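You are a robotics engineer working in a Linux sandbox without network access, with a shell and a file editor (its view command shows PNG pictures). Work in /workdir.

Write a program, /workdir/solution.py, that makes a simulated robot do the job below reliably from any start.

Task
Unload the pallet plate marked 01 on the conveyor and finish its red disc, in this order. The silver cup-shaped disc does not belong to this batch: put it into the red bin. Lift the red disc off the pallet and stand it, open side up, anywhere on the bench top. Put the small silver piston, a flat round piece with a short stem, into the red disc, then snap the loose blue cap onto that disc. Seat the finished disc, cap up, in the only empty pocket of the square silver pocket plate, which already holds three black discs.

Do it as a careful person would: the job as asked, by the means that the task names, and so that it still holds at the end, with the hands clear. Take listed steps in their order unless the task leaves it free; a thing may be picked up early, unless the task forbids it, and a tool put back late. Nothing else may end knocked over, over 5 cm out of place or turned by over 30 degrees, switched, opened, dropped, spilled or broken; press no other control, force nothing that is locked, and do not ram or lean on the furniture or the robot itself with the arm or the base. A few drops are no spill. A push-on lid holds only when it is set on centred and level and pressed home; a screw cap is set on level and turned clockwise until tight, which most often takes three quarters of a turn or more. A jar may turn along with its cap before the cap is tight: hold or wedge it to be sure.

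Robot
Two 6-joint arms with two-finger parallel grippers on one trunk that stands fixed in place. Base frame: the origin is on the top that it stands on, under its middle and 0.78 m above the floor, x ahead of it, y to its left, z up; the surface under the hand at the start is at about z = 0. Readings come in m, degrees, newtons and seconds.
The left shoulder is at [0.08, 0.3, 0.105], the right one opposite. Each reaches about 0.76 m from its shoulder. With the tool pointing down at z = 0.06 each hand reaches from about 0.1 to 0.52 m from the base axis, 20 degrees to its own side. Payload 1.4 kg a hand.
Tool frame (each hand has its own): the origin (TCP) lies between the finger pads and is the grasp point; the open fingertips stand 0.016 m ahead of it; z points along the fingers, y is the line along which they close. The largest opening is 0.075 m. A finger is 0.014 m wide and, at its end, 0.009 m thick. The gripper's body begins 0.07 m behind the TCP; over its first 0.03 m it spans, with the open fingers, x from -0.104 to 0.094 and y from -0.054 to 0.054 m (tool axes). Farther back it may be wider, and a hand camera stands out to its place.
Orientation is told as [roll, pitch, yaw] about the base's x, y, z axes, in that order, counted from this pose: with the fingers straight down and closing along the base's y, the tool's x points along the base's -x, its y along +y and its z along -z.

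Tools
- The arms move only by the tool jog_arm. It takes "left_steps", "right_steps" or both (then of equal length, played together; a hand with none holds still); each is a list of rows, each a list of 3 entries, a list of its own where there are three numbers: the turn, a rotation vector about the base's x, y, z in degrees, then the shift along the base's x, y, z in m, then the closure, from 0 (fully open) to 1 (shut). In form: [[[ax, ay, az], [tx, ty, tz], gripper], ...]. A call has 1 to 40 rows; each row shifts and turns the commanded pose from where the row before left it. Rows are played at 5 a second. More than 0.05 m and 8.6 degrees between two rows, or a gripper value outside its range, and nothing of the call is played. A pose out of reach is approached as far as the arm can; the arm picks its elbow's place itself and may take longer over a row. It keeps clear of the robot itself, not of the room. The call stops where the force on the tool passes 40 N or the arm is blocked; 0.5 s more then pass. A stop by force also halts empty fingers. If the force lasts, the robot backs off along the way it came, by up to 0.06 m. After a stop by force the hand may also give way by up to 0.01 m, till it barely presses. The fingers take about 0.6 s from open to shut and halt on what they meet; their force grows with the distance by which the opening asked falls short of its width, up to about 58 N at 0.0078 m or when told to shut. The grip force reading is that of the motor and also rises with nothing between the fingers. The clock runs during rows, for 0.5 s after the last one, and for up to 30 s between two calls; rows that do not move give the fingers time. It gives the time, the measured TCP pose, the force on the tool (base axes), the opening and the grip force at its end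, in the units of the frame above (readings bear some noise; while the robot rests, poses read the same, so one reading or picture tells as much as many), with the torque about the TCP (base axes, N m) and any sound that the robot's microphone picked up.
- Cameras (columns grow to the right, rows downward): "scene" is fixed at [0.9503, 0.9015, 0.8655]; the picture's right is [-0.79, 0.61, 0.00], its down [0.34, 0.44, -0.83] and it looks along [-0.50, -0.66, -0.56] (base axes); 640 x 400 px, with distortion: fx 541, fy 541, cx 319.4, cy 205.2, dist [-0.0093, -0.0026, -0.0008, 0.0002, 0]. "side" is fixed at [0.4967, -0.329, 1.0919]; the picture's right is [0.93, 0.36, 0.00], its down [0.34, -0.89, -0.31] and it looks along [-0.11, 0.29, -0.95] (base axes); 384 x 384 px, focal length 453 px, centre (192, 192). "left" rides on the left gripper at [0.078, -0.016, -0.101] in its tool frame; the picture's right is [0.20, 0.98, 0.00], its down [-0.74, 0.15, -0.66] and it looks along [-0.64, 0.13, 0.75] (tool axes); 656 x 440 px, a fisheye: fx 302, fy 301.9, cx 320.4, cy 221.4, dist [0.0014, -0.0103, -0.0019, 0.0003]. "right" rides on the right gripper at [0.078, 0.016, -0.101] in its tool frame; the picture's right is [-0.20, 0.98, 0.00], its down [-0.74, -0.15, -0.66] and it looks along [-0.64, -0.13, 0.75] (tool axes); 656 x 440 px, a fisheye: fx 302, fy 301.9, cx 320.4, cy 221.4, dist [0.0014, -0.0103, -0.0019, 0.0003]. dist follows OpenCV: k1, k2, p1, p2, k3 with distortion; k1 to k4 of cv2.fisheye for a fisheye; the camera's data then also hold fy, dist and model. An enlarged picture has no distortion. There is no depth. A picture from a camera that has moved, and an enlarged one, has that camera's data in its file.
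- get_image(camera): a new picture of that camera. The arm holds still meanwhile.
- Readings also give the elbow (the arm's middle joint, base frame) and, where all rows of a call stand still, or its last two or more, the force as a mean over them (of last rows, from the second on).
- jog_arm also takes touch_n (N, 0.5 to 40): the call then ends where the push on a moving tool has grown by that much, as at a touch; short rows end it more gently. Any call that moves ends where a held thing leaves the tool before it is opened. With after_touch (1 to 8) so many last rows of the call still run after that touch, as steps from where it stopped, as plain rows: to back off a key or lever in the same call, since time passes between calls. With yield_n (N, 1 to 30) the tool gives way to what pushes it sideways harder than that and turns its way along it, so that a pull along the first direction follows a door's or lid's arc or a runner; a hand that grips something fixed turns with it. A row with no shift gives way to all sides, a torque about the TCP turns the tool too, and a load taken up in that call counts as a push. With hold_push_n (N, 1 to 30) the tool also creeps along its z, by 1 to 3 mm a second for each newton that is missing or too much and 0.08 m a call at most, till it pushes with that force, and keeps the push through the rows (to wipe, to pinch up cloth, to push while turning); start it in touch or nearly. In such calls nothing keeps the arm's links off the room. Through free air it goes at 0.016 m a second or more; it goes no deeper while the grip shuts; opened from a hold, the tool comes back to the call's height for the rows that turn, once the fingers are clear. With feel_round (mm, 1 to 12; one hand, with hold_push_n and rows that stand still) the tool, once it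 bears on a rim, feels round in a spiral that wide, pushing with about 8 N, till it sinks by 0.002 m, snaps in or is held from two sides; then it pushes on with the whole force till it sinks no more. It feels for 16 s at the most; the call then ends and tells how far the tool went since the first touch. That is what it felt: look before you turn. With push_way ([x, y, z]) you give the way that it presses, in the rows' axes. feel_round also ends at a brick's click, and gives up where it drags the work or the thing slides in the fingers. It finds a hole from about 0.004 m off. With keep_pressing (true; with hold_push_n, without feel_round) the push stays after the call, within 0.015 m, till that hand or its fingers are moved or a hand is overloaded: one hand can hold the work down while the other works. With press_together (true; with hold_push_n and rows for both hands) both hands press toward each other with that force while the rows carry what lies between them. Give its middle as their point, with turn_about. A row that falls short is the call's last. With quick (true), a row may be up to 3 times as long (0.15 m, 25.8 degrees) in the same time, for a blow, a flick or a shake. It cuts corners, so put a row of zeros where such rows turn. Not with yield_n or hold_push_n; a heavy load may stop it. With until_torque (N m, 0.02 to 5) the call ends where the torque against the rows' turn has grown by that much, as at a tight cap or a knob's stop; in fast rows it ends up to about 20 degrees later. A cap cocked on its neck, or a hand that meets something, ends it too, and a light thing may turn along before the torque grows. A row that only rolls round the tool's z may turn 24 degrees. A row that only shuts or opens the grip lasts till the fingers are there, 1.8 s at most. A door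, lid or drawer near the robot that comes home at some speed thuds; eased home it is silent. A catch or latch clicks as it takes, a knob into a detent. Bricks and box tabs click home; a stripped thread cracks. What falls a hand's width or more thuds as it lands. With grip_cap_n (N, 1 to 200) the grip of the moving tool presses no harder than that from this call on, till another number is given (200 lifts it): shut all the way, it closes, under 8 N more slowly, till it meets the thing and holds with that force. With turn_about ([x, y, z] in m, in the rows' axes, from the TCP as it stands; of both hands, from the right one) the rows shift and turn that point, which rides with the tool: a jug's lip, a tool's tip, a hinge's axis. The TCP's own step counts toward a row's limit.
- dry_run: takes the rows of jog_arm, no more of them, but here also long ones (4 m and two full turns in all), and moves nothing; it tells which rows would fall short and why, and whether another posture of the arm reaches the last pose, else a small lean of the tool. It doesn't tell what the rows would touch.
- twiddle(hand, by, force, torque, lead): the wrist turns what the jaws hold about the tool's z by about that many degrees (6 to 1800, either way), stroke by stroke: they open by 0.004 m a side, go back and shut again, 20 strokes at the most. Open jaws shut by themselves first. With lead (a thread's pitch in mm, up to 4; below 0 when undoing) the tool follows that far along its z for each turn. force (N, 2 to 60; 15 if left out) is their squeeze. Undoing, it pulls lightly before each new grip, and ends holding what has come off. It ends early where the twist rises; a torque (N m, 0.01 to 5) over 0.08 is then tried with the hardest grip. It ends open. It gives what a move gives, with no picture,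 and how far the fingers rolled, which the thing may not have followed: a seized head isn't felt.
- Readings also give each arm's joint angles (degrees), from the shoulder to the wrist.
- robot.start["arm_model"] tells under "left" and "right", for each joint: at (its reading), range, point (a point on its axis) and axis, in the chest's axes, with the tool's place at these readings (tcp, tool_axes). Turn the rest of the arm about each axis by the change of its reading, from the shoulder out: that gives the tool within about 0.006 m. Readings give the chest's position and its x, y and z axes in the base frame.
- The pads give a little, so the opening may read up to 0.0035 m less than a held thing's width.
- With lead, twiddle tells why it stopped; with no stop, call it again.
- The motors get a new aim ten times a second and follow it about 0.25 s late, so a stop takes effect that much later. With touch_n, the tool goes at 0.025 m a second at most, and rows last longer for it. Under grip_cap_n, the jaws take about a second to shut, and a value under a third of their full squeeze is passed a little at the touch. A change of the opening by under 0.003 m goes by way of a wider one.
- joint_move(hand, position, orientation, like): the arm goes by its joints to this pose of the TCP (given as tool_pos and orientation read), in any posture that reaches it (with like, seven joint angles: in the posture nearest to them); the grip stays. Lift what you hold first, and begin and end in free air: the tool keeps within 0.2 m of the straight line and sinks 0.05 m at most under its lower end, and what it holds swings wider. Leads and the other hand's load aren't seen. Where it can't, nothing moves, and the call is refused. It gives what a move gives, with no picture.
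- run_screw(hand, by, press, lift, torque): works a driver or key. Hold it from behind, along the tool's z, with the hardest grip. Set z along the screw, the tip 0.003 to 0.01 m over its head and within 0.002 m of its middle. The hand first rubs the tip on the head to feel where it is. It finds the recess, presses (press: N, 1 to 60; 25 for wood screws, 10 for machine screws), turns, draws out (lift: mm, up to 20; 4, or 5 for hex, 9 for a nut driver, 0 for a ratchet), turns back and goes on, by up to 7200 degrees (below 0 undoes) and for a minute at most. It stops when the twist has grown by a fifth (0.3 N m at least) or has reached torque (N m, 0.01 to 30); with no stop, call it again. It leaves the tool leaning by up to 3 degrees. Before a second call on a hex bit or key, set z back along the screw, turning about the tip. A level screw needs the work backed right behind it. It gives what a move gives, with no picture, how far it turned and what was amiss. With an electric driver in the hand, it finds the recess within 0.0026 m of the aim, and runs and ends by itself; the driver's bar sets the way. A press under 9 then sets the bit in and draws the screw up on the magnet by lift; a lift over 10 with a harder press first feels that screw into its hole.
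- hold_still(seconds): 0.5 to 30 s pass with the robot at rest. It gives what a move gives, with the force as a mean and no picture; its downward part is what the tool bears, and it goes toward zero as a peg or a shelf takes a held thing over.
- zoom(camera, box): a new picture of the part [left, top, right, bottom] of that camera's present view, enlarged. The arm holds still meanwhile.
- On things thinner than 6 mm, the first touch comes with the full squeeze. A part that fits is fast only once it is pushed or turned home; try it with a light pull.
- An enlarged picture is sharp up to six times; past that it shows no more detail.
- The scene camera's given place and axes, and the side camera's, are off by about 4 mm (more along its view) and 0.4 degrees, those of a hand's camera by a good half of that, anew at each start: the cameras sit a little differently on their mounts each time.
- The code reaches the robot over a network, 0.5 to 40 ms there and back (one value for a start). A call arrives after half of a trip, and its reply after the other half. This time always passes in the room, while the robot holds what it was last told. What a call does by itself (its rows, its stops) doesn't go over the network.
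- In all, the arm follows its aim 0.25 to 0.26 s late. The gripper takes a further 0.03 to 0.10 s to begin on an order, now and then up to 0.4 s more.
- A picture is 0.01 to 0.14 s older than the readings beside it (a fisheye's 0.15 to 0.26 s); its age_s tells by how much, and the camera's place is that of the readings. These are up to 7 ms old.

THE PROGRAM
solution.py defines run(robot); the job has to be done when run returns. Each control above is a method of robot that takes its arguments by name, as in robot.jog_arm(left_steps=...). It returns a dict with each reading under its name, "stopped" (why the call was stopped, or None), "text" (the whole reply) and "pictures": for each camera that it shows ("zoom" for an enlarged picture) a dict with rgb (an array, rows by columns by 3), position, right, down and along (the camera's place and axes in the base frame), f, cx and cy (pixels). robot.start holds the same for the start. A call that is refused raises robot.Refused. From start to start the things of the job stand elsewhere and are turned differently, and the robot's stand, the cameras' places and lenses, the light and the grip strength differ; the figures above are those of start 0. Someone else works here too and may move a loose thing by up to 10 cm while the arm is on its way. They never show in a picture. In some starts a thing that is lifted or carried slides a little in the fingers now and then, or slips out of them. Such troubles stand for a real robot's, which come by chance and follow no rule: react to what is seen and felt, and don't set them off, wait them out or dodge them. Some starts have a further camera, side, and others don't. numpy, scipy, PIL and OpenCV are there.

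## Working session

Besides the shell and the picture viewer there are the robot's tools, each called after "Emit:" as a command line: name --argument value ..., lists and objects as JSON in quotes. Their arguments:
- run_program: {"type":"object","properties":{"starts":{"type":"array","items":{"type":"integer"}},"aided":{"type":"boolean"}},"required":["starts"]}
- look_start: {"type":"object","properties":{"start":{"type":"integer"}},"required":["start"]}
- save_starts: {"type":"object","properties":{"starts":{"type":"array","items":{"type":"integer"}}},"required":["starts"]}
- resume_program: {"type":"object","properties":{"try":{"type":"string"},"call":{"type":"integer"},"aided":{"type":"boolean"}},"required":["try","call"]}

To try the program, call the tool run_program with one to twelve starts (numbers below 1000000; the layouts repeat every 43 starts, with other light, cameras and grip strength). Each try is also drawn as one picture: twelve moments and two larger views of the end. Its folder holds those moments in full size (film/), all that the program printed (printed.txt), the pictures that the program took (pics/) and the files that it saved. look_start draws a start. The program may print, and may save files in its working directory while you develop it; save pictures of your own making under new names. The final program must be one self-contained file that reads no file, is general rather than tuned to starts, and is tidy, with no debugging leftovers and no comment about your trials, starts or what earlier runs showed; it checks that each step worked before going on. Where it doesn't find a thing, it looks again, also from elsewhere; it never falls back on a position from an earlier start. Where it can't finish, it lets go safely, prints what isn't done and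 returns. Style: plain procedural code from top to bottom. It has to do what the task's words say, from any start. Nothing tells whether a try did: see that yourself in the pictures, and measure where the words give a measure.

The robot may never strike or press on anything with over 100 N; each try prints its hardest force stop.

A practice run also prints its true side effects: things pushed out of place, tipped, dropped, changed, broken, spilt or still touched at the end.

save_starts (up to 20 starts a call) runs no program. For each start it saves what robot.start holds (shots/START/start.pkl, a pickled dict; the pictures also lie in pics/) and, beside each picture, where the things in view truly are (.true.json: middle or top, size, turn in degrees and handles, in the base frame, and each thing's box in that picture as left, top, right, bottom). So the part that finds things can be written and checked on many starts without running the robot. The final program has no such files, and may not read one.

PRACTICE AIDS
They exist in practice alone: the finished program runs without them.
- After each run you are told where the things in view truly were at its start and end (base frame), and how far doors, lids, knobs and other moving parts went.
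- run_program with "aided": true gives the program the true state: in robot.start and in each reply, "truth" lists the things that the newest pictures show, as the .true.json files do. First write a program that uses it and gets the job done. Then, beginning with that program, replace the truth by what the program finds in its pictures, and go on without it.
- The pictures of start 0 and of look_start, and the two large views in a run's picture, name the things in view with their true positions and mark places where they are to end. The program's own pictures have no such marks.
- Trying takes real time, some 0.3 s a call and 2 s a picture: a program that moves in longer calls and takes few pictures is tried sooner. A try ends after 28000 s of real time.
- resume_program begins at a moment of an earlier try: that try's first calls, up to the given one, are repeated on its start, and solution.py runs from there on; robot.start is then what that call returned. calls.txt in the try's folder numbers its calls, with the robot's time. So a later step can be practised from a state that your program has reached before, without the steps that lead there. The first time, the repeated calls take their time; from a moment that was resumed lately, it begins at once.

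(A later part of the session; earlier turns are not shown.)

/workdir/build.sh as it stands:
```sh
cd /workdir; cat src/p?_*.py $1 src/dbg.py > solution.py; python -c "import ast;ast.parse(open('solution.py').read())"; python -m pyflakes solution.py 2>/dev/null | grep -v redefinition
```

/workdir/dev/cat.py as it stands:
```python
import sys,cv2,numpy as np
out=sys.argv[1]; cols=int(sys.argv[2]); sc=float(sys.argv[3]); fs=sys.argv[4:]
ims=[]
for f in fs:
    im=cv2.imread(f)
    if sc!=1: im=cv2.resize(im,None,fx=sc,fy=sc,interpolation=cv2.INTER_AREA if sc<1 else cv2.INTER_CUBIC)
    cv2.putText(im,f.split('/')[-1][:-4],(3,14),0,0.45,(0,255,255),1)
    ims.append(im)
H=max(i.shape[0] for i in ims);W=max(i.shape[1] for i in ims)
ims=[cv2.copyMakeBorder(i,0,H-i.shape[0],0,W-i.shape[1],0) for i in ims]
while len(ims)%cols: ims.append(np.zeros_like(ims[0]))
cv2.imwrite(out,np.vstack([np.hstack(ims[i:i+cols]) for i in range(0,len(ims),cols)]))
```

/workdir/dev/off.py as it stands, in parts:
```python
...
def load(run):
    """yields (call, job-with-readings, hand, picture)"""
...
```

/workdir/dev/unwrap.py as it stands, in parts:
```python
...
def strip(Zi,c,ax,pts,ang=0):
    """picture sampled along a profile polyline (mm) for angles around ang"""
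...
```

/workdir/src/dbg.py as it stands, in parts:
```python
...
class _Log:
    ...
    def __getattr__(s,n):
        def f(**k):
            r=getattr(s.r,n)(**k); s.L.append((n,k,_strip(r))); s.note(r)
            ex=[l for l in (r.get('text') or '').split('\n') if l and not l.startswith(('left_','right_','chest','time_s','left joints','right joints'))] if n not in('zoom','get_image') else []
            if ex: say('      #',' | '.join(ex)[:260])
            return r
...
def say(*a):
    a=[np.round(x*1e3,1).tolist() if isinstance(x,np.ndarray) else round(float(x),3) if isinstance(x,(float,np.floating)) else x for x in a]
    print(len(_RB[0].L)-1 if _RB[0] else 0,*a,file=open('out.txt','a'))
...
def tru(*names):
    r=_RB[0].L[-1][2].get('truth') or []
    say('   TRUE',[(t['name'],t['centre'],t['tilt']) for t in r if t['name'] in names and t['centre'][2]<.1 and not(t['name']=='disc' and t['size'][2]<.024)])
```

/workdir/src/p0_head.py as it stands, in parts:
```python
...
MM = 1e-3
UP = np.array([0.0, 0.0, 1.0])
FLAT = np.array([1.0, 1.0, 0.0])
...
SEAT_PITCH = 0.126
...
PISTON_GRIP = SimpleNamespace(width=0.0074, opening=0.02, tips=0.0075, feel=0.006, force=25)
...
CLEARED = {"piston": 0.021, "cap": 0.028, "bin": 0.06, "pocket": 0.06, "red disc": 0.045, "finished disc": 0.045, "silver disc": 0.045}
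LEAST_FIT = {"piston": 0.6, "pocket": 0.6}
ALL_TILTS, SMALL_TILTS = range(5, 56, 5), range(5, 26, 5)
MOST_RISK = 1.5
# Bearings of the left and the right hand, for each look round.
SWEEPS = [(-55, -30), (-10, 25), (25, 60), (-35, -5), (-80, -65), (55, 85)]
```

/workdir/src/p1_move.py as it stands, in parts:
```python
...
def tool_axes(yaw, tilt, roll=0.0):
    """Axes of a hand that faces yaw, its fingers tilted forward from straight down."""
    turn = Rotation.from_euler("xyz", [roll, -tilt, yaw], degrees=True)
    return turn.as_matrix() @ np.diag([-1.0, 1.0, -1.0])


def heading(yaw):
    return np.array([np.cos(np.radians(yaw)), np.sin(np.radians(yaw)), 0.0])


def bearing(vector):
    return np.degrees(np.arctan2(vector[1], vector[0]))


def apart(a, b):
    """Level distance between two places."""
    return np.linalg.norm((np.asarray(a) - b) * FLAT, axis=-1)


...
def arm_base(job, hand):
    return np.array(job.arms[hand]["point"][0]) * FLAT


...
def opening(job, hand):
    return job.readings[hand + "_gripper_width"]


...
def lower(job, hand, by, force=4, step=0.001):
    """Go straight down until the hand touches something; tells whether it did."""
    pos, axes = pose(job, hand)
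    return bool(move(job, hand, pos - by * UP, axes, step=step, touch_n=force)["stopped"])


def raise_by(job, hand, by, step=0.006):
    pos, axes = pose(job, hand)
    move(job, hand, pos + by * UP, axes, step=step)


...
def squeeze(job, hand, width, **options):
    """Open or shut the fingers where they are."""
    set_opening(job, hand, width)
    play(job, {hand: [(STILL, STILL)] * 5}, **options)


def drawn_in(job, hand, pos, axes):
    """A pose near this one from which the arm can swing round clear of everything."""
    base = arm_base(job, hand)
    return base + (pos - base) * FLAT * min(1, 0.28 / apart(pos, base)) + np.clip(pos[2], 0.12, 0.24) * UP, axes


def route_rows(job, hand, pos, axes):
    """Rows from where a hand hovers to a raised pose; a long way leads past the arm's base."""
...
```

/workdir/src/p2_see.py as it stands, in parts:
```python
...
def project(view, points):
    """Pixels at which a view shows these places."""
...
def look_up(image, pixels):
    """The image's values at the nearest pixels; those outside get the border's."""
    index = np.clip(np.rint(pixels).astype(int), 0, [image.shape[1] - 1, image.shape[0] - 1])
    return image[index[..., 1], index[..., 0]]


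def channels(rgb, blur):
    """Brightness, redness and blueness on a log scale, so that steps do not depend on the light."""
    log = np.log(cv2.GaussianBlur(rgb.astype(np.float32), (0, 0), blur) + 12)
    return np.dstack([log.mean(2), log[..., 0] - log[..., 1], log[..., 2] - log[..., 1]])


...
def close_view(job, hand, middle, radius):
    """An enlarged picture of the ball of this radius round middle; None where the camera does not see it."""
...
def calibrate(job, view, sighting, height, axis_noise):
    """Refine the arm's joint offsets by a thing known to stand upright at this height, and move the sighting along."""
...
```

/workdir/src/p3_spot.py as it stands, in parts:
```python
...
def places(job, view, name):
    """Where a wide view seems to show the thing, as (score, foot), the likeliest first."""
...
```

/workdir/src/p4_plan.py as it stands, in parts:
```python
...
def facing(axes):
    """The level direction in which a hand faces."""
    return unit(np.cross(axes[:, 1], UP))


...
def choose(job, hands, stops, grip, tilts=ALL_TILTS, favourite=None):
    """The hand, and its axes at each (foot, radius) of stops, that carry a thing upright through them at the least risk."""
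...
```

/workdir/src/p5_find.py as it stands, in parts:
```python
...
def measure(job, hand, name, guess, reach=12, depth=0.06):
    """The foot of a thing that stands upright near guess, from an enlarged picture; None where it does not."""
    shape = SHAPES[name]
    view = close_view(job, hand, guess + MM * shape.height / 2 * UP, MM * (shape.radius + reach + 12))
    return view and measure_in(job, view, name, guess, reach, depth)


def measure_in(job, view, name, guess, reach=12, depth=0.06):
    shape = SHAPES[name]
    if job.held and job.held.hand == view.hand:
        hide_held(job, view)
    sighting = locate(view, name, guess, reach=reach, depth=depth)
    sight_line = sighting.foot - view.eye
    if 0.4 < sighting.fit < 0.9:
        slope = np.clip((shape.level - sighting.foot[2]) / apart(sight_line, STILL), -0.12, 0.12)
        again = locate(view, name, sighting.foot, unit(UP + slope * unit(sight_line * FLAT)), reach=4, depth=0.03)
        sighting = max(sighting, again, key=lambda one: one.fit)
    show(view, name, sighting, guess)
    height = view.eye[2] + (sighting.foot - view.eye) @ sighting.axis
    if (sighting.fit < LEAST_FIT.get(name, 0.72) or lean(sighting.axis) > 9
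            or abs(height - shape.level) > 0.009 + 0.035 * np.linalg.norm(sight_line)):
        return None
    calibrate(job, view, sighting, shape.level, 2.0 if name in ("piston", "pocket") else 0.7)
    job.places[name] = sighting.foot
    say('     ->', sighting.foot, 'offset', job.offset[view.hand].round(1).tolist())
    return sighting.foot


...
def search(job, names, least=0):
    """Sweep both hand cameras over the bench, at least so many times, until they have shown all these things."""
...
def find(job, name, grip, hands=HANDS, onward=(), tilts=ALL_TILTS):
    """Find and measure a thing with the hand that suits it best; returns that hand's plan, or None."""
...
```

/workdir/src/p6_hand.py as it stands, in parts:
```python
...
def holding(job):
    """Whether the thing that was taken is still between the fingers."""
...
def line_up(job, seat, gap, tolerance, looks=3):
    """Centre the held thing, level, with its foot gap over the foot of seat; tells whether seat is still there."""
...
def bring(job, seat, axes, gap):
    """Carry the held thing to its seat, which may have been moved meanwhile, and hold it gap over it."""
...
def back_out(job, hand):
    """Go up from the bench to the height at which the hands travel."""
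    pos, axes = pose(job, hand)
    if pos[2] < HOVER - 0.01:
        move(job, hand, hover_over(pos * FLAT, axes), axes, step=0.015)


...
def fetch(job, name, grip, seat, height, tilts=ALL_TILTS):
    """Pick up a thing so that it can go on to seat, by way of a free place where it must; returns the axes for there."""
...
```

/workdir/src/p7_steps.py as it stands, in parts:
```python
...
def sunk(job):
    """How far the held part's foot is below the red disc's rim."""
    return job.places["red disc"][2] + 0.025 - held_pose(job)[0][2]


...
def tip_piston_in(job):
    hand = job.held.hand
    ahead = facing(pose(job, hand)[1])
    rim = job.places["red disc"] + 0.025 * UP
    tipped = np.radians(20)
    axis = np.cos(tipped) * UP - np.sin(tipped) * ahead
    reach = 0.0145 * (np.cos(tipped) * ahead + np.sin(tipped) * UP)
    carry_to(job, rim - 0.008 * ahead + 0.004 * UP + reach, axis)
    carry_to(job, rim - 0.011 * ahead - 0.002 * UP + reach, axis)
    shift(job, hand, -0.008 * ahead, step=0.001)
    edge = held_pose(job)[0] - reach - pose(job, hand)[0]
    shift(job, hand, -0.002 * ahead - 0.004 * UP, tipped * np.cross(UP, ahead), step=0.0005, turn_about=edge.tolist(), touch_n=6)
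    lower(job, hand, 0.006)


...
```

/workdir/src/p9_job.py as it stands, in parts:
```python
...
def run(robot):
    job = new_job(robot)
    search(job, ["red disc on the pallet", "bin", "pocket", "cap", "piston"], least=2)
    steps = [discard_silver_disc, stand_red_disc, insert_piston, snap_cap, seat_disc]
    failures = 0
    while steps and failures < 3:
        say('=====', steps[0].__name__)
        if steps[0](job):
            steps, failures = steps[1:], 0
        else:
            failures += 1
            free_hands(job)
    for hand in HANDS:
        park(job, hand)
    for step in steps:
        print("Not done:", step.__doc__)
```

```bash
cd /workdir; sed -i 's/if ex: say(/if ex and "every row is in reach" not in ex[0]: say(/' src/dbg.py; grep -v "every row" runs/017_start28/out.txt | cut -c1-170
```

```text
2 confirm left red disc on the pallet None [(0.87, [588.0, 124.0, 142.0])]
3    fit l red disc on the pallet 0.932 [571.9, 127.2, 146.5] ax [-0.0, -0.7] d [-16.2, 3.3, 4.2] err [8, 16, -3] 0
3      -> [571.9, 124.9, 148.8] offset [0.0, -0.2, 0.0, -0.2, -0.2, -0.3, 0.0]
3 confirm left bin None []
3 confirm left pocket None [(0.74, [352.0, 30.0, 8.0]), (0.61, [343.0, -217.0, 8.0])]
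4    fit l pocket 0.979 [354.9, 28.5, 5.4] ax [0.4, -0.3] d [3.1, -1.8, -2.6] err [8, 7, -3] None
4      -> [354.6, 27.8, 7.2] offset [0.0, -0.3, 0.0, -0.4, -0.0, -0.4, 0.0]
4 confirm left cap None [(0.71, [269.0, -191.0, -15.0]), (0.17, [402.0, 39.0, 42.0])]
5    fit l cap 0.883 [259.9, -168.5, 2.4] ax [0.4, 1.0] d [-9.0, 22.1, 17.2] err [10, 4, 2] 0
5      -> [261.2, -165.0, -0.2] offset [0.0, -0.3, 0.0, -0.4, 0.2, 0.0, -0.0]
5 confirm left piston None [(0.71, [324.0, 105.0, 0.0]), (0.51, [559.0, -16.0, 0.0]), (0.51, [250.0, -138.0, 0.0])]
6    fit l piston 0.852 [320.2, 106.4, 5.8] ax [1.6, -1.2] d [-3.5, 1.0, 5.8] err [2, 12, 6] 0
6      -> [320.7, 103.7, 2.4] offset [0.0, -0.0, 0.0, 0.1, -0.6, -0.1, -0.0]
7 confirm right bin None [(0.91, [437.0, -269.0, 0.0])]
10 ===== discard_silver_disc
11 plan left 40 [0] 0.258 
14 confirm left red disc on the pallet [571.9, 124.9, 148.8] [(0.91, [567.0, 114.0, 146.0])]
15    fit l red disc on the pallet 0.966 [567.5, 114.9, 145.6] ax [1.1, 0.5] d [0.2, 0.6, -0.1] err [3, 4, -3] 0
15      -> [569.0, 115.1, 148.6] offset [0.0, -0.3, 0.0, 0.3, -1.0, -0.2, -0.8]
16 plan left 40 [0] 0.258 
16 confirm left silver disc on the pallet None [(0.52, [571.0, -13.0, 149.0]), (0.32, [680.0, 170.0, 149.0]), (0.3, [673.0, 40.0, 149.0])]
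17    fit l silver disc on the pallet 0.94 [567.7, -9.0, 151.0] ax [0.5, 0.5] d [-3.3, 3.9, 2.4] err [4, 6, 2] 0
17      -> [568.4, -8.5, 149.6] offset [0.0, -0.2, 0.0, 0.3, -1.1, -0.1, -1.2]
18 plan right 45 [0] 0.297 
21 confirm right red disc on the pallet [569.0, 115.1, 148.6] [(0.38, [556.0, 122.0, 178.0])]
22    fit r red disc on the pallet 0.966 [563.6, 131.5, 174.8] ax [-2.1, -3.2] d [8.0, 9.5, -3.6] err [0, 21, 26] 0
22      -> [557.1, 117.6, 149.3] offset [0.0, 0.5, 0.0, 0.5, 2.1, 1.3, -0.7]
22 confirm right silver disc on the pallet [568.4, -8.5, 149.6] [(0.53, [555.0, -10.0, 149.0]), (0.01, [682.0, 104.0, 149.0])]
23    fit r silver disc on the pallet 0.716 [557.3, -9.9, 148.9] ax [-0.9, -0.8] d [2.2, 0.5, -0.5] err [-7, 5, 0] 0
24    fit r silver disc on the pallet 0.433 [659.7, 88.1, 164.4] ax [1.8, -1.2] d [-22.6, -15.7, 15.0] err [96, -23, 15] 0
26 confirm left silver disc on the pallet None [(0.42, [535.0, 242.0, 149.0]), (0.4, [684.0, 138.0, 149.0]), (0.37, [683.0, 96.0, 149.0])]
27    fit l silver disc on the pallet 0.396 [543.1, 240.1, 148.9] ax [-2.0, 0.1] d [7.7, -1.6, -0.5] err [-21, 129, 0] 0
28    fit l silver disc on the pallet 0.388 [751.9, 131.9, 145.1] ax [-2.6, -0.6] d [68.3, -5.7, -4.2] err [188, 21, -4] 0
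29 confirm right silver disc on the pallet None []
31 confirm left silver disc on the pallet None [(0.43, [555.0, -6.0, 149.0]), (0.37, [429.0, 126.0, 149.0]), (0.32, [462.0, 39.0, 149.0])]
32    fit l silver disc on the pallet 0.806 [567.1, -9.6, 145.1] ax [-0.5, -0.0] d [11.9, -3.2, -4.3] err [3, 5, -4] 0
32      -> [565.8, -12.1, 147.2] offset [0.0, -0.1, 0.0, -0.0, -1.0, -0.4, -1.5]
34 plan right 45 [0] 0.296 
37 confirm right red disc on the pallet [557.1, 117.6, 149.3] [(0.95, [555.0, 114.0, 151.0])]
38    fit r red disc on the pallet 0.977 [557.6, 118.0, 149.1] ax [-0.1, -0.4] d [2.8, 3.8, -1.8] err [-6, 7, 0] 0
38      -> [556.9, 116.7, 149.0] offset [0.0, 0.4, 0.0, 0.5, 2.3, 1.5, -0.8]
38 confirm right silver disc on the pallet [565.8, -12.1, 147.2] [(0.57, [557.0, -11.0, 149.0])]
39    fit r silver disc on the pallet 0.716 [557.2, -11.0, 149.1] ax [-0.8, -0.6] d [0.3, 0.4, 0.1] err [-7, 4, 0] 0
41 confirm left silver disc on the pallet None [(0.41, [683.0, 137.0, 149.0]), (0.41, [536.0, 239.0, 149.0]), (0.37, [443.0, 175.0, 149.0])]
42    fit l silver disc on the pallet 0.463 [691.9, 136.5, 156.6] ax [3.7, 0.7] d [8.5, -0.2, 7.6] err [128, 26, 8] 0
43    fit l silver disc on the pallet 0.47 [537.4, 233.8, 148.1] ax [4.6, -2.0] d [1.7, -5.0, -0.8] err [-27, 123, -1] 0
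44 confirm right silver disc on the pallet None []
46 confirm left silver disc on the pallet None [(0.45, [561.0, -11.0, 149.0]), (0.35, [432.0, 145.0, 149.0]), (0.34, [459.0, 41.0, 149.0])]
47    fit l silver disc on the pallet 0.791 [564.9, -11.5, 147.5] ax [-0.5, 0.2] d [3.9, -0.2, -1.5] err [1, 4, -2] 0
47      -> [564.3, -11.8, 147.9] offset [0.0, -0.1, 0.0, -0.1, -0.8, -0.5, -1.5]
49 plan right 45 [0] 0.296 
52 confirm right red disc on the pallet [556.9, 116.7, 149.0] [(0.97, [556.0, 113.0, 150.0])]
53    fit r red disc on the pallet 0.977 [557.4, 116.1, 149.2] ax [-0.1, -0.2] d [1.6, 2.7, -1.1] err [-7, 5, 0] 0
53      -> [556.9, 115.6, 149.0] offset [0.0, 0.3, 0.0, 0.5, 2.4, 1.5, -0.8]
53 confirm right silver disc on the pallet [564.3, -11.8, 147.9] [(0.6, [557.0, -12.0, 149.0])]
54    fit r silver disc on the pallet 0.746 [557.4, -11.9, 149.0] ax [-0.8, -0.5] d [0.5, 0.5, 0.0] err [-7, 3, 0] 0
54      -> [554.6, -13.6, 148.7] offset [0.0, 0.2, 0.0, 0.4, 2.9, 1.5, -0.8]
55 plan right 45 [0] 0.294 
57    fit r silver disc on the pallet 0.724 [557.6, -14.1, 146.1] ax [0.1, -1.8] d [3.0, -0.5, -2.6] err [-6, 1, -3] 0
57      -> [556.2, -17.2, 148.5] offset [0.0, -0.2, 0.0, 0.3, 3.6, 1.9, -1.2]
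62 gripped silver disc on the pallet 0.039 [15.0, -0.0, 25.2]
65 plan right 25 [15] 0.345 
67 confirm right bin [436.7, -268.8, 0.0] [(0.9, [395.0, -273.0, 0.0])]
68 plan right 25 [0] 0.92 
71 confirm right bin [395.2, -272.5, 0.0] [(0.94, [393.0, -275.0, 0.0])]
75 ===== stand_red_disc
76 plan left 35 [0] 0.226 
79 confirm left red disc on the pallet [556.9, 115.6, 149.0] [(0.97, [570.0, 113.0, 149.0])]
80    fit l red disc on the pallet 0.977 [570.1, 114.4, 149.1] ax [0.3, -0.1] d [-0.3, 1.0, 0.2] err [6, 3, 0] 0
80      -> [570.8, 114.2, 149.1] offset [0.0, -0.1, 0.0, -0.1, -0.9, -0.5, -1.5]
81 plan left 40 [0] 0.259 
83    fit l red disc on the pallet 0.989 [569.8, 113.2, 150.3] ax [0.1, -0.1] d [-0.9, -1.0, 1.2] err [6, 2, 1] 0
83      -> [570.6, 112.9, 149.3] offset [0.0, 0.1, 0.0, -0.1, -1.1, -0.5, -1.5]
85 gripped red disc on the pallet 0.038 [13.2, 0.0, 25.8]
87 spot [212.0, -52.0, 0.0]
88       # heard: thud | stopped in row 12 (left hand): the held thing left the tool; the commanded pose is now the measured one
89 LOST red disc 0.0
89 ===== stand_red_disc
91 confirm left red disc None [(0.88, [345.0, 186.0, -6.0])]
92    fit l red disc 0.985 [339.2, 186.9, 1.3] ax [0.5, -0.1] d [-6.0, 0.6, 7.1] err [7, 2, 1] 0
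92      -> [339.7, 186.6, 0.8] offset [0.0, 0.0, 0.0, 0.1, -1.3, -0.4, -1.5]
94 plan left 15 [0] 0.066 
96 confirm left red disc [339.7, 186.6, 0.8] [(0.95, [339.0, 185.0, -2.0])]
97    fit l red disc 0.977 [337.1, 186.0, 0.0] ax [-0.1, -0.5] d [-1.8, 1.2, 2.1] err [5, 1, 0] 0
97      -> [337.1, 185.2, 0.0] offset [0.0, 0.0, 0.0, 0.0, -1.3, -0.6, -1.5]
98 plan left 15 [0] 0.076 
98 ===== insert_piston
100 plan left 15 [0, 0] 0.161 
102 confirm left piston [320.7, 103.7, 2.4] [(0.74, [325.0, 93.0, 0.0])]
103    fit l piston 0.932 [323.5, 95.2, 1.5] ax [1.1, -1.7] d [-1.2, 2.2, 1.5] err [5, 1, 2] 0
103      -> [323.9, 94.8, 0.6] offset [0.0, 0.2, 0.0, 0.1, -1.5, -0.6, -1.5]
105 plan left 20 [0, 0] 0.23 
108    fit l piston 0.886 [323.0, 94.9, 0.6] ax [1.2, -0.5] d [-0.9, 0.2, -0.0] err [5, 1, 1] 0
108      -> [323.2, 94.9, 0.2] offset [0.0, 0.3, 0.0, 0.1, -1.6, -0.6, -1.5]
110       # stopped in row 19 (left hand): the force on the tool changed by as much as was asked; the commanded pose now lies on the row's line, as far along as the tool 
110 touch at [-0.4, -0.5, -2.0]
114 gripped piston 0.006 [4.7, -0.0, 24.4]
120    fit l held piston 0.912 [336.3, 186.0, 56.0] ax [2.3, -0.5] d [0.8, 0.4, 1.2] err [6, 1, -1] 0
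120    fit l red disc 0.992 [338.3, 185.6, -1.5] ax [0.2, -0.3] d [1.3, 0.4, -1.5] err [6, 1, -1] 0
120      -> [339.8, 184.6, -0.5] offset [0.0, 0.3, 0.0, -0.1, -1.7, -0.7, -1.5]
120 line up [-2.3, 0.6, 57.5] lean 2.002
127    fit l held piston 0.862 [337.1, 184.1, 29.7] ax [-0.3, 1.2] d [-2.9, 0.3, 2.5] err [4, -1, 4] 2
127    fit l red disc 0.961 [338.6, 183.6, 0.4] ax [0.3, -0.0] d [-1.2, -1.0, 0.9] err [7, -1, 0] 0
127      -> [338.9, 183.7, 0.2] offset [0.0, 0.3, 0.0, -0.0, -1.8, -0.6, -1.5]
127 line up [-1.5, 0.4, 29.4] lean 1.007
129    fit l held piston 0.842 [338.6, 183.3, 28.5] ax [-0.7, 0.7] d [-0.3, 0.0, 0.5] err [4, -1, 4] 2
129    fit l red disc 0.981 [339.0, 183.6, -0.1] ax [0.3, -0.0] d [0.1, -0.1, -0.3] err [7, -1, 0] 0
129      -> [339.5, 183.5, 0.0] offset [0.0, 0.3, 0.0, -0.0, -1.9, -0.6, -1.5]
129 line up [-0.2, -0.3, 28.2] lean 0.0
130       # the left tool went since the first touch: [0.0016, 0.0006, -0.0006]
130 feel_piston_in sunk -0.605
130    TRUE [('disc', [0.399, -0.264, 0.016], 0), ('disc', [0.334, 0.185, 0.012], 1), ('piston', [0.336, 0.184, 0.032], 3)]
134    fit l held piston 0.946 [341.1, 184.6, 52.9] ax [0.5, -1.0] d [2.9, -0.4, -2.6] err [8, 0, 1] 2
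134    fit l red disc 0.992 [342.1, 184.5, -0.1] ax [-0.2, -0.1] d [2.6, 0.9, -0.2] err [8, -2, 0] 0
134      -> [341.9, 184.3, -0.1] offset [0.0, 0.3, 0.0, -0.1, -1.8, -0.6, -1.5]
134 line up [-1.0, 0.1, 53.1] lean 0.821
139       # stopped in row 7 (left hand): the force on the tool changed by as much as was asked; the commanded pose now lies on the row's line, as far along as the tool g
139 tip_piston_in sunk 11.799
139    TRUE [('disc', [0.399, -0.264, 0.016], 0), ('disc', [0.329, 0.187, 0.013], 0), ('piston', [0.329, 0.187, 0.021], 3)]
142    fit l red disc 0.212 [319.1, 193.5, 18.6] ax [7.4, -5.7] d [-22.8, 9.2, 18.7] err [-10, 7, -14] 0
142    TRUE [('disc', [0.399, -0.264, 0.016], 0), ('disc', [0.329, 0.187, 0.045], 0), ('piston', [0.329, 0.187, 0.046], 0)]
143 ===== insert_piston
145 confirm left piston None [(0.54, [250.0, -157.0, 0.0])]
146    fit l piston 0.125 [218.2, -57.7, 72.8] ax [2.0, -15.4] d [-32.2, 99.5, 72.8] err [-99, -243, 68] 0
147 confirm right piston None []
149 confirm left piston None [(0.54, [325.0, 693.0, 0.0]), (0.52, [450.0, -90.0, 0.0])]
150    fit l piston 0.455 [298.2, 607.4, 58.5] ax [-1.1, 7.3] d [-26.7, -85.2, 58.5] err [-19, 422, 53] 0
151    fit l piston 0.523 [414.2, -36.6, 33.3] ax [1.4, -0.3] d [-35.8, 53.5, 33.3] err [97, -222, 28] 0
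152 confirm right piston None []
154 confirm left piston None [(0.53, [325.0, 697.0, 0.0]), (0.51, [404.0, 384.0, 0.0])]
155    fit l piston 0.261 [314.6, 667.9, 27.1] ax [-0.7, 2.2] d [-10.2, -28.7, 27.1] err [-2, 483, 22] 0
156    fit l piston 0.182 [334.8, 374.6, 93.6] ax [17.9, -18.8] d [-69.0, -9.6, 93.6] err [18, 190, 89] 0
157 confirm right piston None []
159 confirm left piston None [(0.63, [256.0, -155.0, 0.0]), (0.63, [337.0, 182.0, 0.0]), (0.5, [89.0, -214.0, 0.0])]
160    fit l piston 0.125 [227.9, -59.9, 62.9] ax [0.3, -0.1] d [-28.0, 95.5, 62.9] err [-89, -245, 58] 0
161    fit l piston 0.705 [323.8, 185.0, 24.5] ax [1.5, 0.1] d [-13.6, 3.2, 24.5] err [7, 0, 19] 0
162 confirm right piston None []
164 confirm left piston None [(0.57, [473.0, -89.0, 0.0])]
165    fit l piston 0.33 [454.7, -74.1, 6.9] ax [1.3, -0.8] d [-18.3, 14.8, 6.9] err [138, -259, 2] 0
166 confirm right piston None []
168 confirm left piston None []
169 confirm right piston None [(0.51, [297.0, -64.0, 0.0])]
170    fit r piston 0.159 [288.7, -69.2, 4.6] ax [-0.5, -0.3] d [-8.4, -5.7, 4.6] err [-28, -254, 0] 0
170 ===== insert_piston
172 confirm left piston None [(0.52, [559.0, -37.0, 0.0]), (0.51, [255.0, -153.0, 0.0]), (0.5, [46.0, -219.0, 0.0])]
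173    fit l piston 0.261 [583.0, -45.9, -8.6] ax [-0.1, 0.5] d [23.8, -8.8, -8.6] err [266, -231, -14] 0
174    fit l piston 0.148 [257.0, -149.2, 0.1] ax [1.1, -0.0] d [1.7, 3.7, 0.1] err [-60, -334, -5] 0
175 confirm right piston None []
177 confirm left piston None [(0.53, [324.0, 694.0, 0.0]), (0.51, [443.0, -89.0, 0.0])]
178    fit l piston 0.364 [311.2, 641.0, 37.5] ax [-1.2, 3.9] d [-12.8, -52.5, 37.5] err [-6, 456, 33] 0
179    fit l piston 0.341 [412.8, -37.0, 34.9] ax [2.9, -8.1] d [-30.0, 51.5, 34.9] err [96, -222, 30] 0
180 confirm right piston None []
182 confirm left piston None [(0.51, [322.0, 698.0, 0.0])]
183    fit l piston 0.261 [308.2, 653.5, 39.0] ax [1.6, 2.6] d [-14.0, -44.1, 39.0] err [-9, 468, 34] 0
184 confirm right piston None []
186 confirm left piston None [(0.62, [254.0, -156.0, 0.0]), (0.51, [463.0, -85.0, 0.0])]
187    fit l piston 0.182 [235.0, -80.9, 47.1] ax [-0.5, 0.0] d [-19.0, 74.7, 47.1] err [-82, -266, 42] 0
188    fit l piston 0.523 [414.3, -38.5, 35.7] ax [0.9, 0.4] d [-49.0, 46.6, 35.7] err [97, -223, 31] 0
189 confirm right piston None [(0.5, [542.0, -31.0, 0.0])]
190    fit r piston 0.216 [571.6, -15.1, -24.7] ax [1.3, 9.1] d [29.1, 16.2, -24.7] err [255, -200, -30] 0
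192 confirm left piston None [(0.54, [474.0, -87.0, 0.0])]
193    fit l piston 0.523 [414.3, -45.3, 34.1] ax [1.0, 0.3] d [-60.2, 41.8, 34.1] err [97, -230, 29] 0
194 confirm right piston None []
196 confirm left piston None []
197 confirm right piston None []
199 real 784.139 cpu 110.884
```

```bash
cd /workdir; grep -v "every row" runs/017_start9/out.txt | cut -c1-170 | awk '/insert_piston/{f=1} f'
```

```text
65 ===== insert_piston
67 plan left 10 [0, 0] 0.142 
69 confirm left piston [268.4, 402.8, 0.1] [(0.71, [264.0, 395.0, 0.0])]
70    fit l piston 0.818 [263.6, 394.4, 2.5] ax [4.5, -0.0] d [-0.1, -0.6, 2.5] err [8, 2, 2] 0
70      -> [265.5, 394.3, 1.1] offset [0.0, 0.1, 0.0, 0.6, -2.8, 1.1, 2.2]
72 plan left 10 [0, 0] 0.138 
75    fit l piston 0.773 [265.9, 393.8, -1.2] ax [2.2, -0.7] d [0.4, -0.5, -2.3] err [10, 2, -1] 0
75      -> [267.2, 393.7, -0.4] offset [0.0, -0.0, 0.0, 0.5, -2.9, 0.9, 2.1]
77       # stopped in row 18 (left hand): the force on the tool changed by as much as was asked; the commanded pose now lies on the row's line, as far along as the tool g
77 touch at [-1.4, -0.5, -2.0]
82 gripped piston 0.006 [2.2, -0.0, 24.3]
87    fit l held piston 0.931 [353.4, 311.0, 59.3] ax [2.7, 0.1] d [-0.1, -1.8, 1.7] err [11, 0, -2] 1
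87    fit l red disc 0.982 [356.9, 311.0, -1.6] ax [0.2, -0.0] d [2.8, -1.7, -1.9] err [12, 0, -2] 0
87      -> [356.9, 310.8, -0.6] offset [0.0, -0.3, 0.0, 0.5, -2.8, 0.9, 2.1]
87 line up [-3.7, 0.1, 60.9] lean 2.407
94    fit l held piston 0.707 [358.9, 312.1, 25.6] ax [-1.4, -0.7] d [0.9, 0.4, -0.6] err [12, 1, 0] 2
94    fit l red disc 0.961 [356.0, 311.8, 0.2] ax [-0.0, 0.1] d [-0.9, 1.0, 0.8] err [11, 1, 0] 0
94      -> [356.0, 312.0, 0.1] offset [0.0, -0.3, 0.0, 0.5, -2.8, 1.0, 2.1]
94 line up [2.0, -0.1, 26.0] lean 0.0
100    fit l held piston 0.492 [353.9, 311.1, 26.4] ax [-0.2, 4.2] d [-2.0, -1.2, -0.4] err [9, -1, -1] 2
100    fit l red disc 0.98 [355.9, 312.2, -0.3] ax [0.1, 0.1] d [-0.0, 0.2, -0.3] err [11, 1, 0] 0
100      -> [356.1, 312.3, -0.1] offset [0.0, -0.3, 0.0, 0.5, -2.8, 1.0, 2.1]
100 line up [-0.1, 0.1, 27.1] lean 0.0
101       # the left tool went since the first touch: [-0.0056, -0.0033, -0.0091] | stopped in row 10 (left hand): it sank and bears again, or is held from two sides; the
101 feel_piston_in sunk 19.268
101    TRUE [('disc', [0.215, -0.151, 0.016], 0), ('disc', [0.339, 0.309, 0.012], 0), ('piston', [0.339, 0.308, 0.014], 2)]
104    fit l red disc 0.537 [350.9, 309.8, 32.2] ax [0.4, -1.0] d [-5.2, -2.6, 32.3] err [12, 1, 0] 0
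104    TRUE [('disc', [0.215, -0.151, 0.016], 0), ('disc', [0.339, 0.309, 0.044], 0), ('piston', [0.338, 0.309, 0.045], 0)]
105 ===== insert_piston
107 confirm left piston None [(0.58, [565.0, 59.0, 0.0]), (0.56, [564.0, 7.0, 0.0]), (0.53, [560.0, 380.0, 0.0])]
108    fit l piston 0.273 [537.2, 66.2, 17.7] ax [6.3, 3.0] d [-27.7, 6.9, 17.7] err [363, -49, -154] 2
109    fit l piston 0.182 [388.8, 81.1, 108.6] ax [16.8, 1.1] d [-175.0, 74.2, 108.6] err [215, -34, -63] 2
110 confirm right piston None [(0.54, [702.0, -372.0, 0.0])]
111    fit r piston 0.17 [490.8, -364.8, 103.6] ax [13.5, -4.3] d [-211.0, 7.1, 103.6] err [317, -480, -68] 2
113 confirm left piston None [(0.6, [568.0, 63.0, 0.0]), (0.57, [305.0, 165.0, 0.0]), (0.53, [335.0, 733.0, 0.0])]
114    fit l piston 0.295 [617.8, 37.5, -33.4] ax [1.0, -0.4] d [49.5, -25.1, -33.4] err [350, -224, -210] 3
115    fit l piston 0.784 [259.3, 200.5, 94.8] ax [2.3, -2.0] d [-45.6, 35.0, 94.8] err [-9, -61, -82] 3
116 confirm right piston None [(0.53, [541.0, 43.0, 0.0])]
117    fit r piston 0.33 [571.6, 54.7, -15.3] ax [-0.4, 5.4] d [31.0, 12.2, -15.3] err [304, -207, -192] 3
119 confirm left piston None [(0.61, [562.0, 70.0, 0.0]), (0.54, [573.0, 391.0, 0.0]), (0.53, [338.0, 752.0, 0.0])]
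120    fit l piston 0.364 [556.8, 73.1, 2.9] ax [6.4, -0.9] d [-5.1, 2.7, 2.9] err [310, -319, -169] 2
121    fit l piston 0.205 [586.6, 392.4, -4.4] ax [2.2, -5.1] d [13.9, 1.3, -4.4] err [340, 0, -176] 2
122 confirm right piston None []
124 confirm left piston None []
125 confirm right piston None []
127 confirm left piston None [(0.56, [549.0, 62.0, 0.0]), (0.51, [41.0, -231.0, 0.0])]
128    fit l piston 0.295 [420.7, 92.6, 74.3] ax [14.6, 1.0] d [-128.0, 30.2, 74.3] err [333, 7, -96] 2
129    fit l piston 0.239 [42.6, -229.5, 4.9] ax [-0.8, -0.8] d [1.6, 1.1, 4.9] err [-45, -316, -165] 2
130 confirm right piston None []
132 confirm left piston None [(0.53, [563.0, 395.0, 0.0]), (0.52, [407.0, 440.0, 0.0])]
133    fit l piston 0.284 [421.8, 389.8, 96.1] ax [20.0, -1.4] d [-141.5, -5.0, 96.1] err [245, -87, -80] 2
134    fit l piston 0.0 [407.3, 440.2, 0.0] ax [0.0, 0.0] d [0.0, 0.0, 0.0] err [230, -37, -176] 2
135 confirm right piston None [(0.52, [522.0, 36.0, 0.0]), (0.5, [14.0, 227.0, 0.0])]
136    fit r piston 0.25 [569.2, 56.3, -24.2] ax [1.4, -0.3] d [47.6, 19.8, -24.2] err [392, -421, -200] 2
137    fit r piston 0.261 [11.0, 257.4, -16.7] ax [-0.4, -0.3] d [-2.8, 30.0, -16.7] err [-166, -220, -193] 2
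137 ===== insert_piston
139 confirm left piston None [(0.64, [563.0, 62.0, 0.0]), (0.55, [560.0, 7.0, 0.0]), (0.53, [558.0, 381.0, 0.0])]
140    fit l piston 0.261 [435.5, 97.6, 79.7] ax [15.4, 3.0] d [-127.6, 35.4, 79.7] err [259, -23, -94] 2
141    fit l piston 0.182 [380.1, 88.3, 114.9] ax [17.2, 0.9] d [-179.5, 81.3, 114.9] err [203, -33, -59] 2
142 confirm right piston None [(0.52, [702.0, -371.0, 0.0])]
143    fit r piston 0.159 [587.2, -367.4, 54.1] ax [12.2, -0.7] d [-114.5, 3.5, 54.1] err [410, -488, -120] 2
145 confirm left piston None [(0.63, [569.0, 56.0, 0.0]), (0.57, [304.0, 166.0, 0.0]), (0.53, [566.0, 10.0, 0.0])]
146    fit l piston 0.341 [616.4, 38.5, -32.2] ax [-2.7, -1.4] d [47.8, -17.8, -32.2] err [351, -220, -205] 2
147    fit l piston 0.375 [271.9, 185.4, 58.4] ax [4.5, 7.6] d [-32.0, 19.4, 58.4] err [7, -73, -115] 2
148 confirm right piston None [(0.55, [552.0, 38.0, 0.0])]
149    fit r piston 0.364 [601.6, 67.3, -36.3] ax [-3.8, 3.7] d [49.1, 29.7, -36.3] err [337, -191, -209] 2
151 confirm left piston None [(0.65, [559.0, 70.0, 0.0]), (0.54, [344.0, 751.0, 0.0]), (0.51, [415.0, 435.0, 0.0])]
152    fit l piston 0.307 [483.2, 121.9, 55.7] ax [14.7, 6.6] d [-76.0, 51.6, 55.7] err [230, -274, -121] 3
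153    fit l piston 0.273 [332.6, 737.2, 13.7] ax [-0.3, 0.0] d [-11.4, -14.0, 13.7] err [80, 341, -163] 3
154 confirm right piston None []
156 confirm left piston None [(0.53, [569.0, 384.0, 0.0])]
157    fit l piston 0.261 [591.9, 390.1, -8.5] ax [-8.7, 0.6] d [23.2, 6.0, -8.5] err [363, 221, -182] 2
158 confirm right piston None []
160 confirm left piston None [(0.56, [552.0, 62.0, 0.0])]
161    fit l piston 0.307 [426.5, 90.1, 70.9] ax [14.3, 1.0] d [-125.3, 27.9, 70.9] err [342, 6, -100] 2
162 confirm right piston None []
164 confirm left piston None [(0.5, [565.0, 396.0, 0.0]), (0.5, [408.0, 439.0, 0.0])]
165    fit l piston 0.0 [565.5, 396.3, 0.0] ax [0.0, 0.0] d [0.0, 0.0, 0.0] err [385, -80, -174] 2
166    fit l piston 0.0 [407.5, 438.8, 0.0] ax [0.0, 0.0] d [0.0, 0.0, 0.0] err [228, -37, -174] 2
167 confirm right piston None [(0.52, [519.0, 38.0, 0.0])]
168    fit r piston 0.284 [560.3, 52.4, -17.8] ax [-1.8, 0.5] d [41.2, 14.8, -17.8] err [380, -424, -192] 2
170 real 700.861 cpu 89.884
```

```bash
cd /workdir; python dev/ov.py 017_start28 23,57,129,142 4 0.6; cp tmp/a.png tmp/b.png; python dev/ov.py 017_start9 87,94,100,104 4 0.6; python dev/cat.py tmp/a.png 1 1 tmp/b.png tmp/a.png; python - <<'E'
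import pickle
for run,rng in(('017_start28',range(135,145)),('017_start9',range(100,107))):
    L,EX=pickle.load(open(f'/workdir/runs/{run}/log.pkl','rb'))
    for n in rng:
        name,k,r=L[n]
        if name=='jog_arm': print(n,len(k['left_steps']),k['left_steps'][0][2],{a:b for a,b in k.items() if 'steps' not in a},r['left_tool_pos'],r['left_orientation'],r['left_gripper_width'],r['left_finger_force'],r['left_force'],[(t['name'],t['centre'],t['tilt']) for t in r.get('truth',[]) if t['name']=='piston'])
E
```

```text
4
4
135 4 1.0 {} [0.329, 0.1892, 0.0515] [0.4, -40.3, -20.7] 0.0065 34.5 [1.7, -1.6, 0.2] [('piston', [0.337, 0.183, 0.042], 22)]
136 2 1.0 {} [0.3262, 0.1912, 0.0449] [0.5, -40.3, -20.7] 0.0065 34.5 [1.0, -0.7, 1.4] [('piston', [0.334, 0.185, 0.035], 22)]
137 9 1.0 {} [0.3206, 0.194, 0.0458] [0.5, -40.9, -20.8] 0.0065 34.7 [1.9, -1.7, 0.0] [('piston', [0.329, 0.187, 0.036], 23)]
138 10 1.0 {'turn_about': [-8.341446694426491e-05, 0.0010105838723780125, -0.024772392601295358], 'touch_n': 6} [0.3255, 0.1914, 0.039] [1.2, -21.1, -21.3] 0.0065 34.7 [-2.1, 1.5, -0.9] [('piston', [0.33, 0.186, 0.025], 3)]
139 7 1.0 {'touch_n': 4} [0.3245, 0.192, 0.0358] [1.2, -20.8, -21.2] 0.0065 35.0 [2.3, -0.6, 0.0] [('piston', [0.329, 0.187, 0.021], 3)]
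140 5 0.848 {} [0.3245, 0.1919, 0.0357] [1.2, -20.8, -21.2] 0.0095 0.1 [-0.1, 0.4, 0.3] [('piston', [0.33, 0.186, 0.013], 0)]
141 7 0.848 {} [0.3239, 0.1919, 0.0688] [1.2, -20.7, -21.3] 0.0096 0.0 [-0.3, 0.8, -2.5] [('piston', [0.329, 0.187, 0.046], 0)]
143 4 0.848 {} [0.3192, 0.1921, 0.1054] [1.2, -20.7, -21.4] 0.0096 0.1 [-0.1, 1.8, -1.5] [('piston', [0.324, 0.187, 0.082], 0)]
144 8 1.0 {} [0.1834, 0.1287, 0.2016] [0.5, -12.5, -53.3] 0.0 15.9 [-0.2, -0.7, -0.5] [('piston', [0.317, 0.185, 0.013], 0)]
101 10 1.0 {'hold_push_n': 4, 'push_way': [0, 0, -1], 'feel_round': 2.5} [0.3381, 0.3091, 0.0289] [-0.5, -9.6, 1.2] 0.0065 40.0 [-0.8, -0.1, 2.4] [('piston', [0.339, 0.308, 0.014], 2)]
102 5 0.848 {} [0.3381, 0.3091, 0.0291] [-0.4, -9.6, 1.2] 0.0099 0.2 [0.6, -0.5, 0.4] [('piston', [0.339, 0.309, 0.013], 0)]
103 7 0.848 {} [0.3376, 0.3093, 0.0614] [-0.4, -9.6, 1.3] 0.0099 0.0 [0.0, -0.7, -1.2] [('piston', [0.338, 0.309, 0.045], 0)]
105 4 0.848 {} [0.3373, 0.3096, 0.1082] [-0.4, -9.6, 1.3] 0.01 0.0 [-1.1, -0.4, -2.3] [('piston', [0.338, 0.309, 0.092], 0)]
106 13 1.0 {} [0.1783, 0.1249, 0.1999] [-0.9, -11.3, -57.6] 0.0064 52.4 [0.5, -1.0, -1.3] [('piston', [0.174, 0.115, 0.181], 2)]
```

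View /workdir/tmp/a.png

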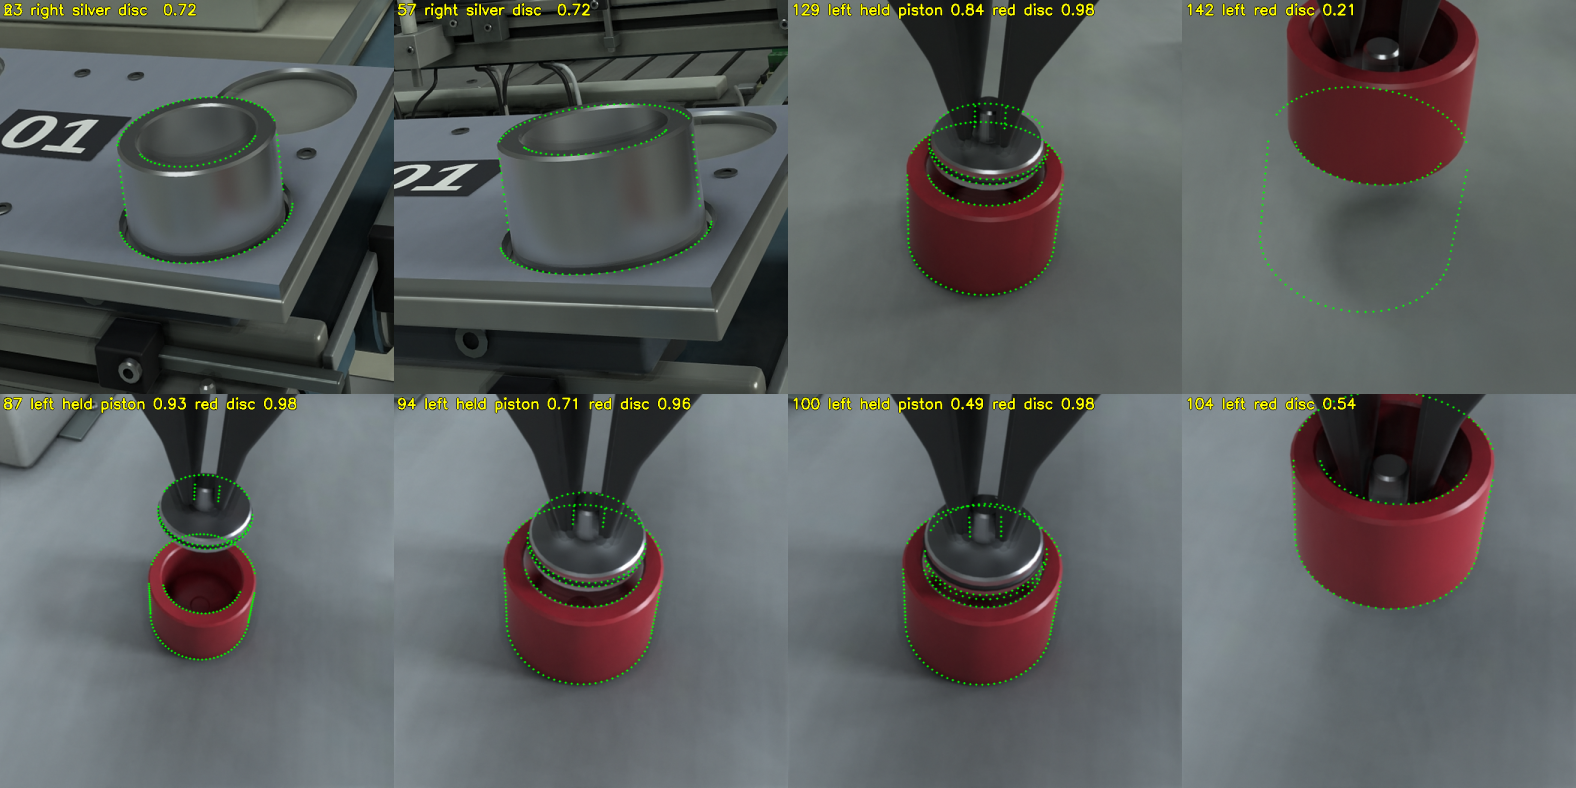

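```bash
cd /workdir; cat > dev/sub.py <<'E'
def sub(f,a,b):
    f='/workdir/src/'+[n for n in __import__('os').listdir('/workdir/src') if n.startswith(f)][0]
    s=open(f).read(); assert s.count(a)==1,(f,a,s.count(a)); open(f,'w').write(s.replace(a,b))
def func(f,name,new):
    import re
    f='/workdir/src/'+[n for n in __import__('os').listdir('/workdir/src') if n.startswith(f)][0]
    s=open(f).read(); m=re.search(r'^def '+name+r'\(.*?(?=\n\n\n|\Z)',s,re.S|re.M); assert m,name
    open(f,'w').write((s[:m.start()]+new.strip('\n')+s[m.end():]).replace('\n\n\n\n\n\n','\n\n\n').rstrip('\n')+'\n')
E
python - <<'E'
exec(open('/workdir/dev/sub.py').read())
sub('p0','LEAST_FIT = {"piston": 0.6, "pocket": 0.6}','LEAST_FIT = {"piston": 0.6, "pocket": 0.6, "silver disc": 0.6, "silver disc on the pallet": 0.6}')
sub('p5','2.0 if name in ("piston", "pocket") else 0.7','4.0 if name == "piston" else 0.7 if sighting.fit > 0.9 else 2.0')
sub('p5','''        return None
    calibrate(''','''        return None
    if name == "silver disc on the pallet" and abs(apart(sighting.foot, job.places["red disc on the pallet"]) - SEAT_PITCH) > 0.01:
        return None
    calibrate(''')
func('p1','drawn_in','''
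def drawn_in(job, hand, pos, axes):
    """A pose near this one from which the arm can swing round clear of everything; loads are carried low."""
    base = arm_base(job, hand)
    height = 0.12 if job.held and job.held.hand == hand else np.clip(pos[2], 0.12, 0.24)
    return base + (pos - base) * FLAT * min(1, 0.28 / apart(pos, base)) + height * UP, axes
''')
func('p7','insert_piston','''
def leave_bore(job, hand):
    """Let go of the piston. The fingers have little room in the bore, so they leave it all but shut."""
    job.held = None
    for width in (0.0084, 0.0078, 0.009):
        squeeze(job, hand, 0.012)
        say('opened', opening(job, hand))
        squeeze(job, hand, width)
        raise_by(job, hand, 0.028)
        if measure(job, hand, "red disc", job.places["red disc"]) is not None:
            return
        lower(job, hand, 0.028, step=0.003)


def piston_inside(job):
    """Look into the red disc: its far wall has to show red down to where a grey floor begins."""
    plan = find(job, "red disc", PISTON_GRIP, tilts=SMALL_TILTS)
    if not plan:
        return False
    foot = job.places["red disc"]
    view = close_view(job, plan.hand, foot + 0.012 * UP, 0.035)
    foot = measure_in(job, view, "red disc", foot)
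    if foot is None:
        return False
    beyond, redness = bearing(foot - view.eye), channels(view.rgb, 1.5)[..., 1]

    def shade(radii, heights, angles):
        points = [foot + MM * (r * heading(beyond + angle) + z * UP) for r in radii for z in heights for angle in angles]
        return np.median(look_up(redness, project(view, np.array(points))))

    rim, wall = shade([17.5], [25], range(0, 360, 20)), shade([15], range(14, 18), range(-30, 31, 10))
    floor = shade([9, 10, 11], [11], [-80, -70, -60, -50, 50, 60, 70, 80])
    say('inside', rim, wall, floor)
    tru('piston', 'disc')
    return wall > 0.6 * rim > floor


def insert_piston(job):
    """put the piston into the red disc"""
    if "piston" not in job.places and piston_inside(job):
        return True
    if "red disc" not in job.places and not search(job, ["red disc"]):
        return False
    if fetch(job, "piston", PISTON_GRIP, "red disc", 0.02, SMALL_TILTS) is None:
        return False
    hand = job.held.hand
    tipped = choose(job, [hand], [(job.places["red disc"] + 0.02 * UP, 0.06)], PISTON_GRIP, [job.held.tilt + TIPPING])
    if not tipped or not bring(job, "red disc", tool_axes(bearing(facing(tipped.axes[0])), job.held.tilt), 0.055):
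        return False
    for way_in in (tip_piston_in, feel_piston_in) * 3:
        way_in(job)
        if not holding(job):
            return False
        say(way_in.__name__, 'sunk', sunk(job) * 1e3)
        tru('piston', 'disc')
        if sunk(job) > 0.004:
            leave_bore(job, hand)
            back_out(job, hand)
            return piston_inside(job)
        raise_by(job, hand, 0.004, step=0.002)
        if not line_up(job, "red disc", 0.055, 0.002, looks=1):
            return False
    return False
''')
sub('p7','tipped = np.radians(20)','tipped = np.radians(TIPPING)')
sub('p0','MOST_RISK = 1.5','MOST_RISK = 1.5\nTIPPING = 20')
sub('p9','failures < 3','failures < 2')
E
sh build.sh; python - <<'E'
import pickle
L,EX=pickle.load(open(f'/workdir/runs/017_start28/log.pkl','rb'))
for n in range(85,90):
    name,k,r=L[n]
    if name=='jog_arm': print(n,r['time_s'],len(k['left_steps']),{a:b for a,b in k.items() if 'steps' not in a},r['left_tool_pos'],r['left_orientation'],r['left_gripper_width'],r['left_finger_force'],r['stopped'])
E
```

```text
85 167.2 5 {'grip_cap_n': 25} [0.5603, 0.1164, 0.1754] [-1.0, -38.9, -17.8] 0.0383 20.8 None
86 168.6 4 {} [0.5611, 0.1166, 0.1916] [-1.0, -39.2, -17.7] 0.0383 20.1 None
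87 170.3 6 {} [0.5035, 0.1376, 0.2065] [-0.9, -38.1, -17.8] 0.0383 20.5 None
88 173.9 20 {} [0.2784, 0.1327, 0.1732] [-0.9, -39.0, -35.4] 0.0147 0.1 stopped in row 12 (left hand): the held thing left the tool; the commanded pose is now the measured one
89 176.0 8 {} [0.1964, -0.0115, 0.103] [-0.9, -38.4, -64.4] 0.0002 20.9 None
```

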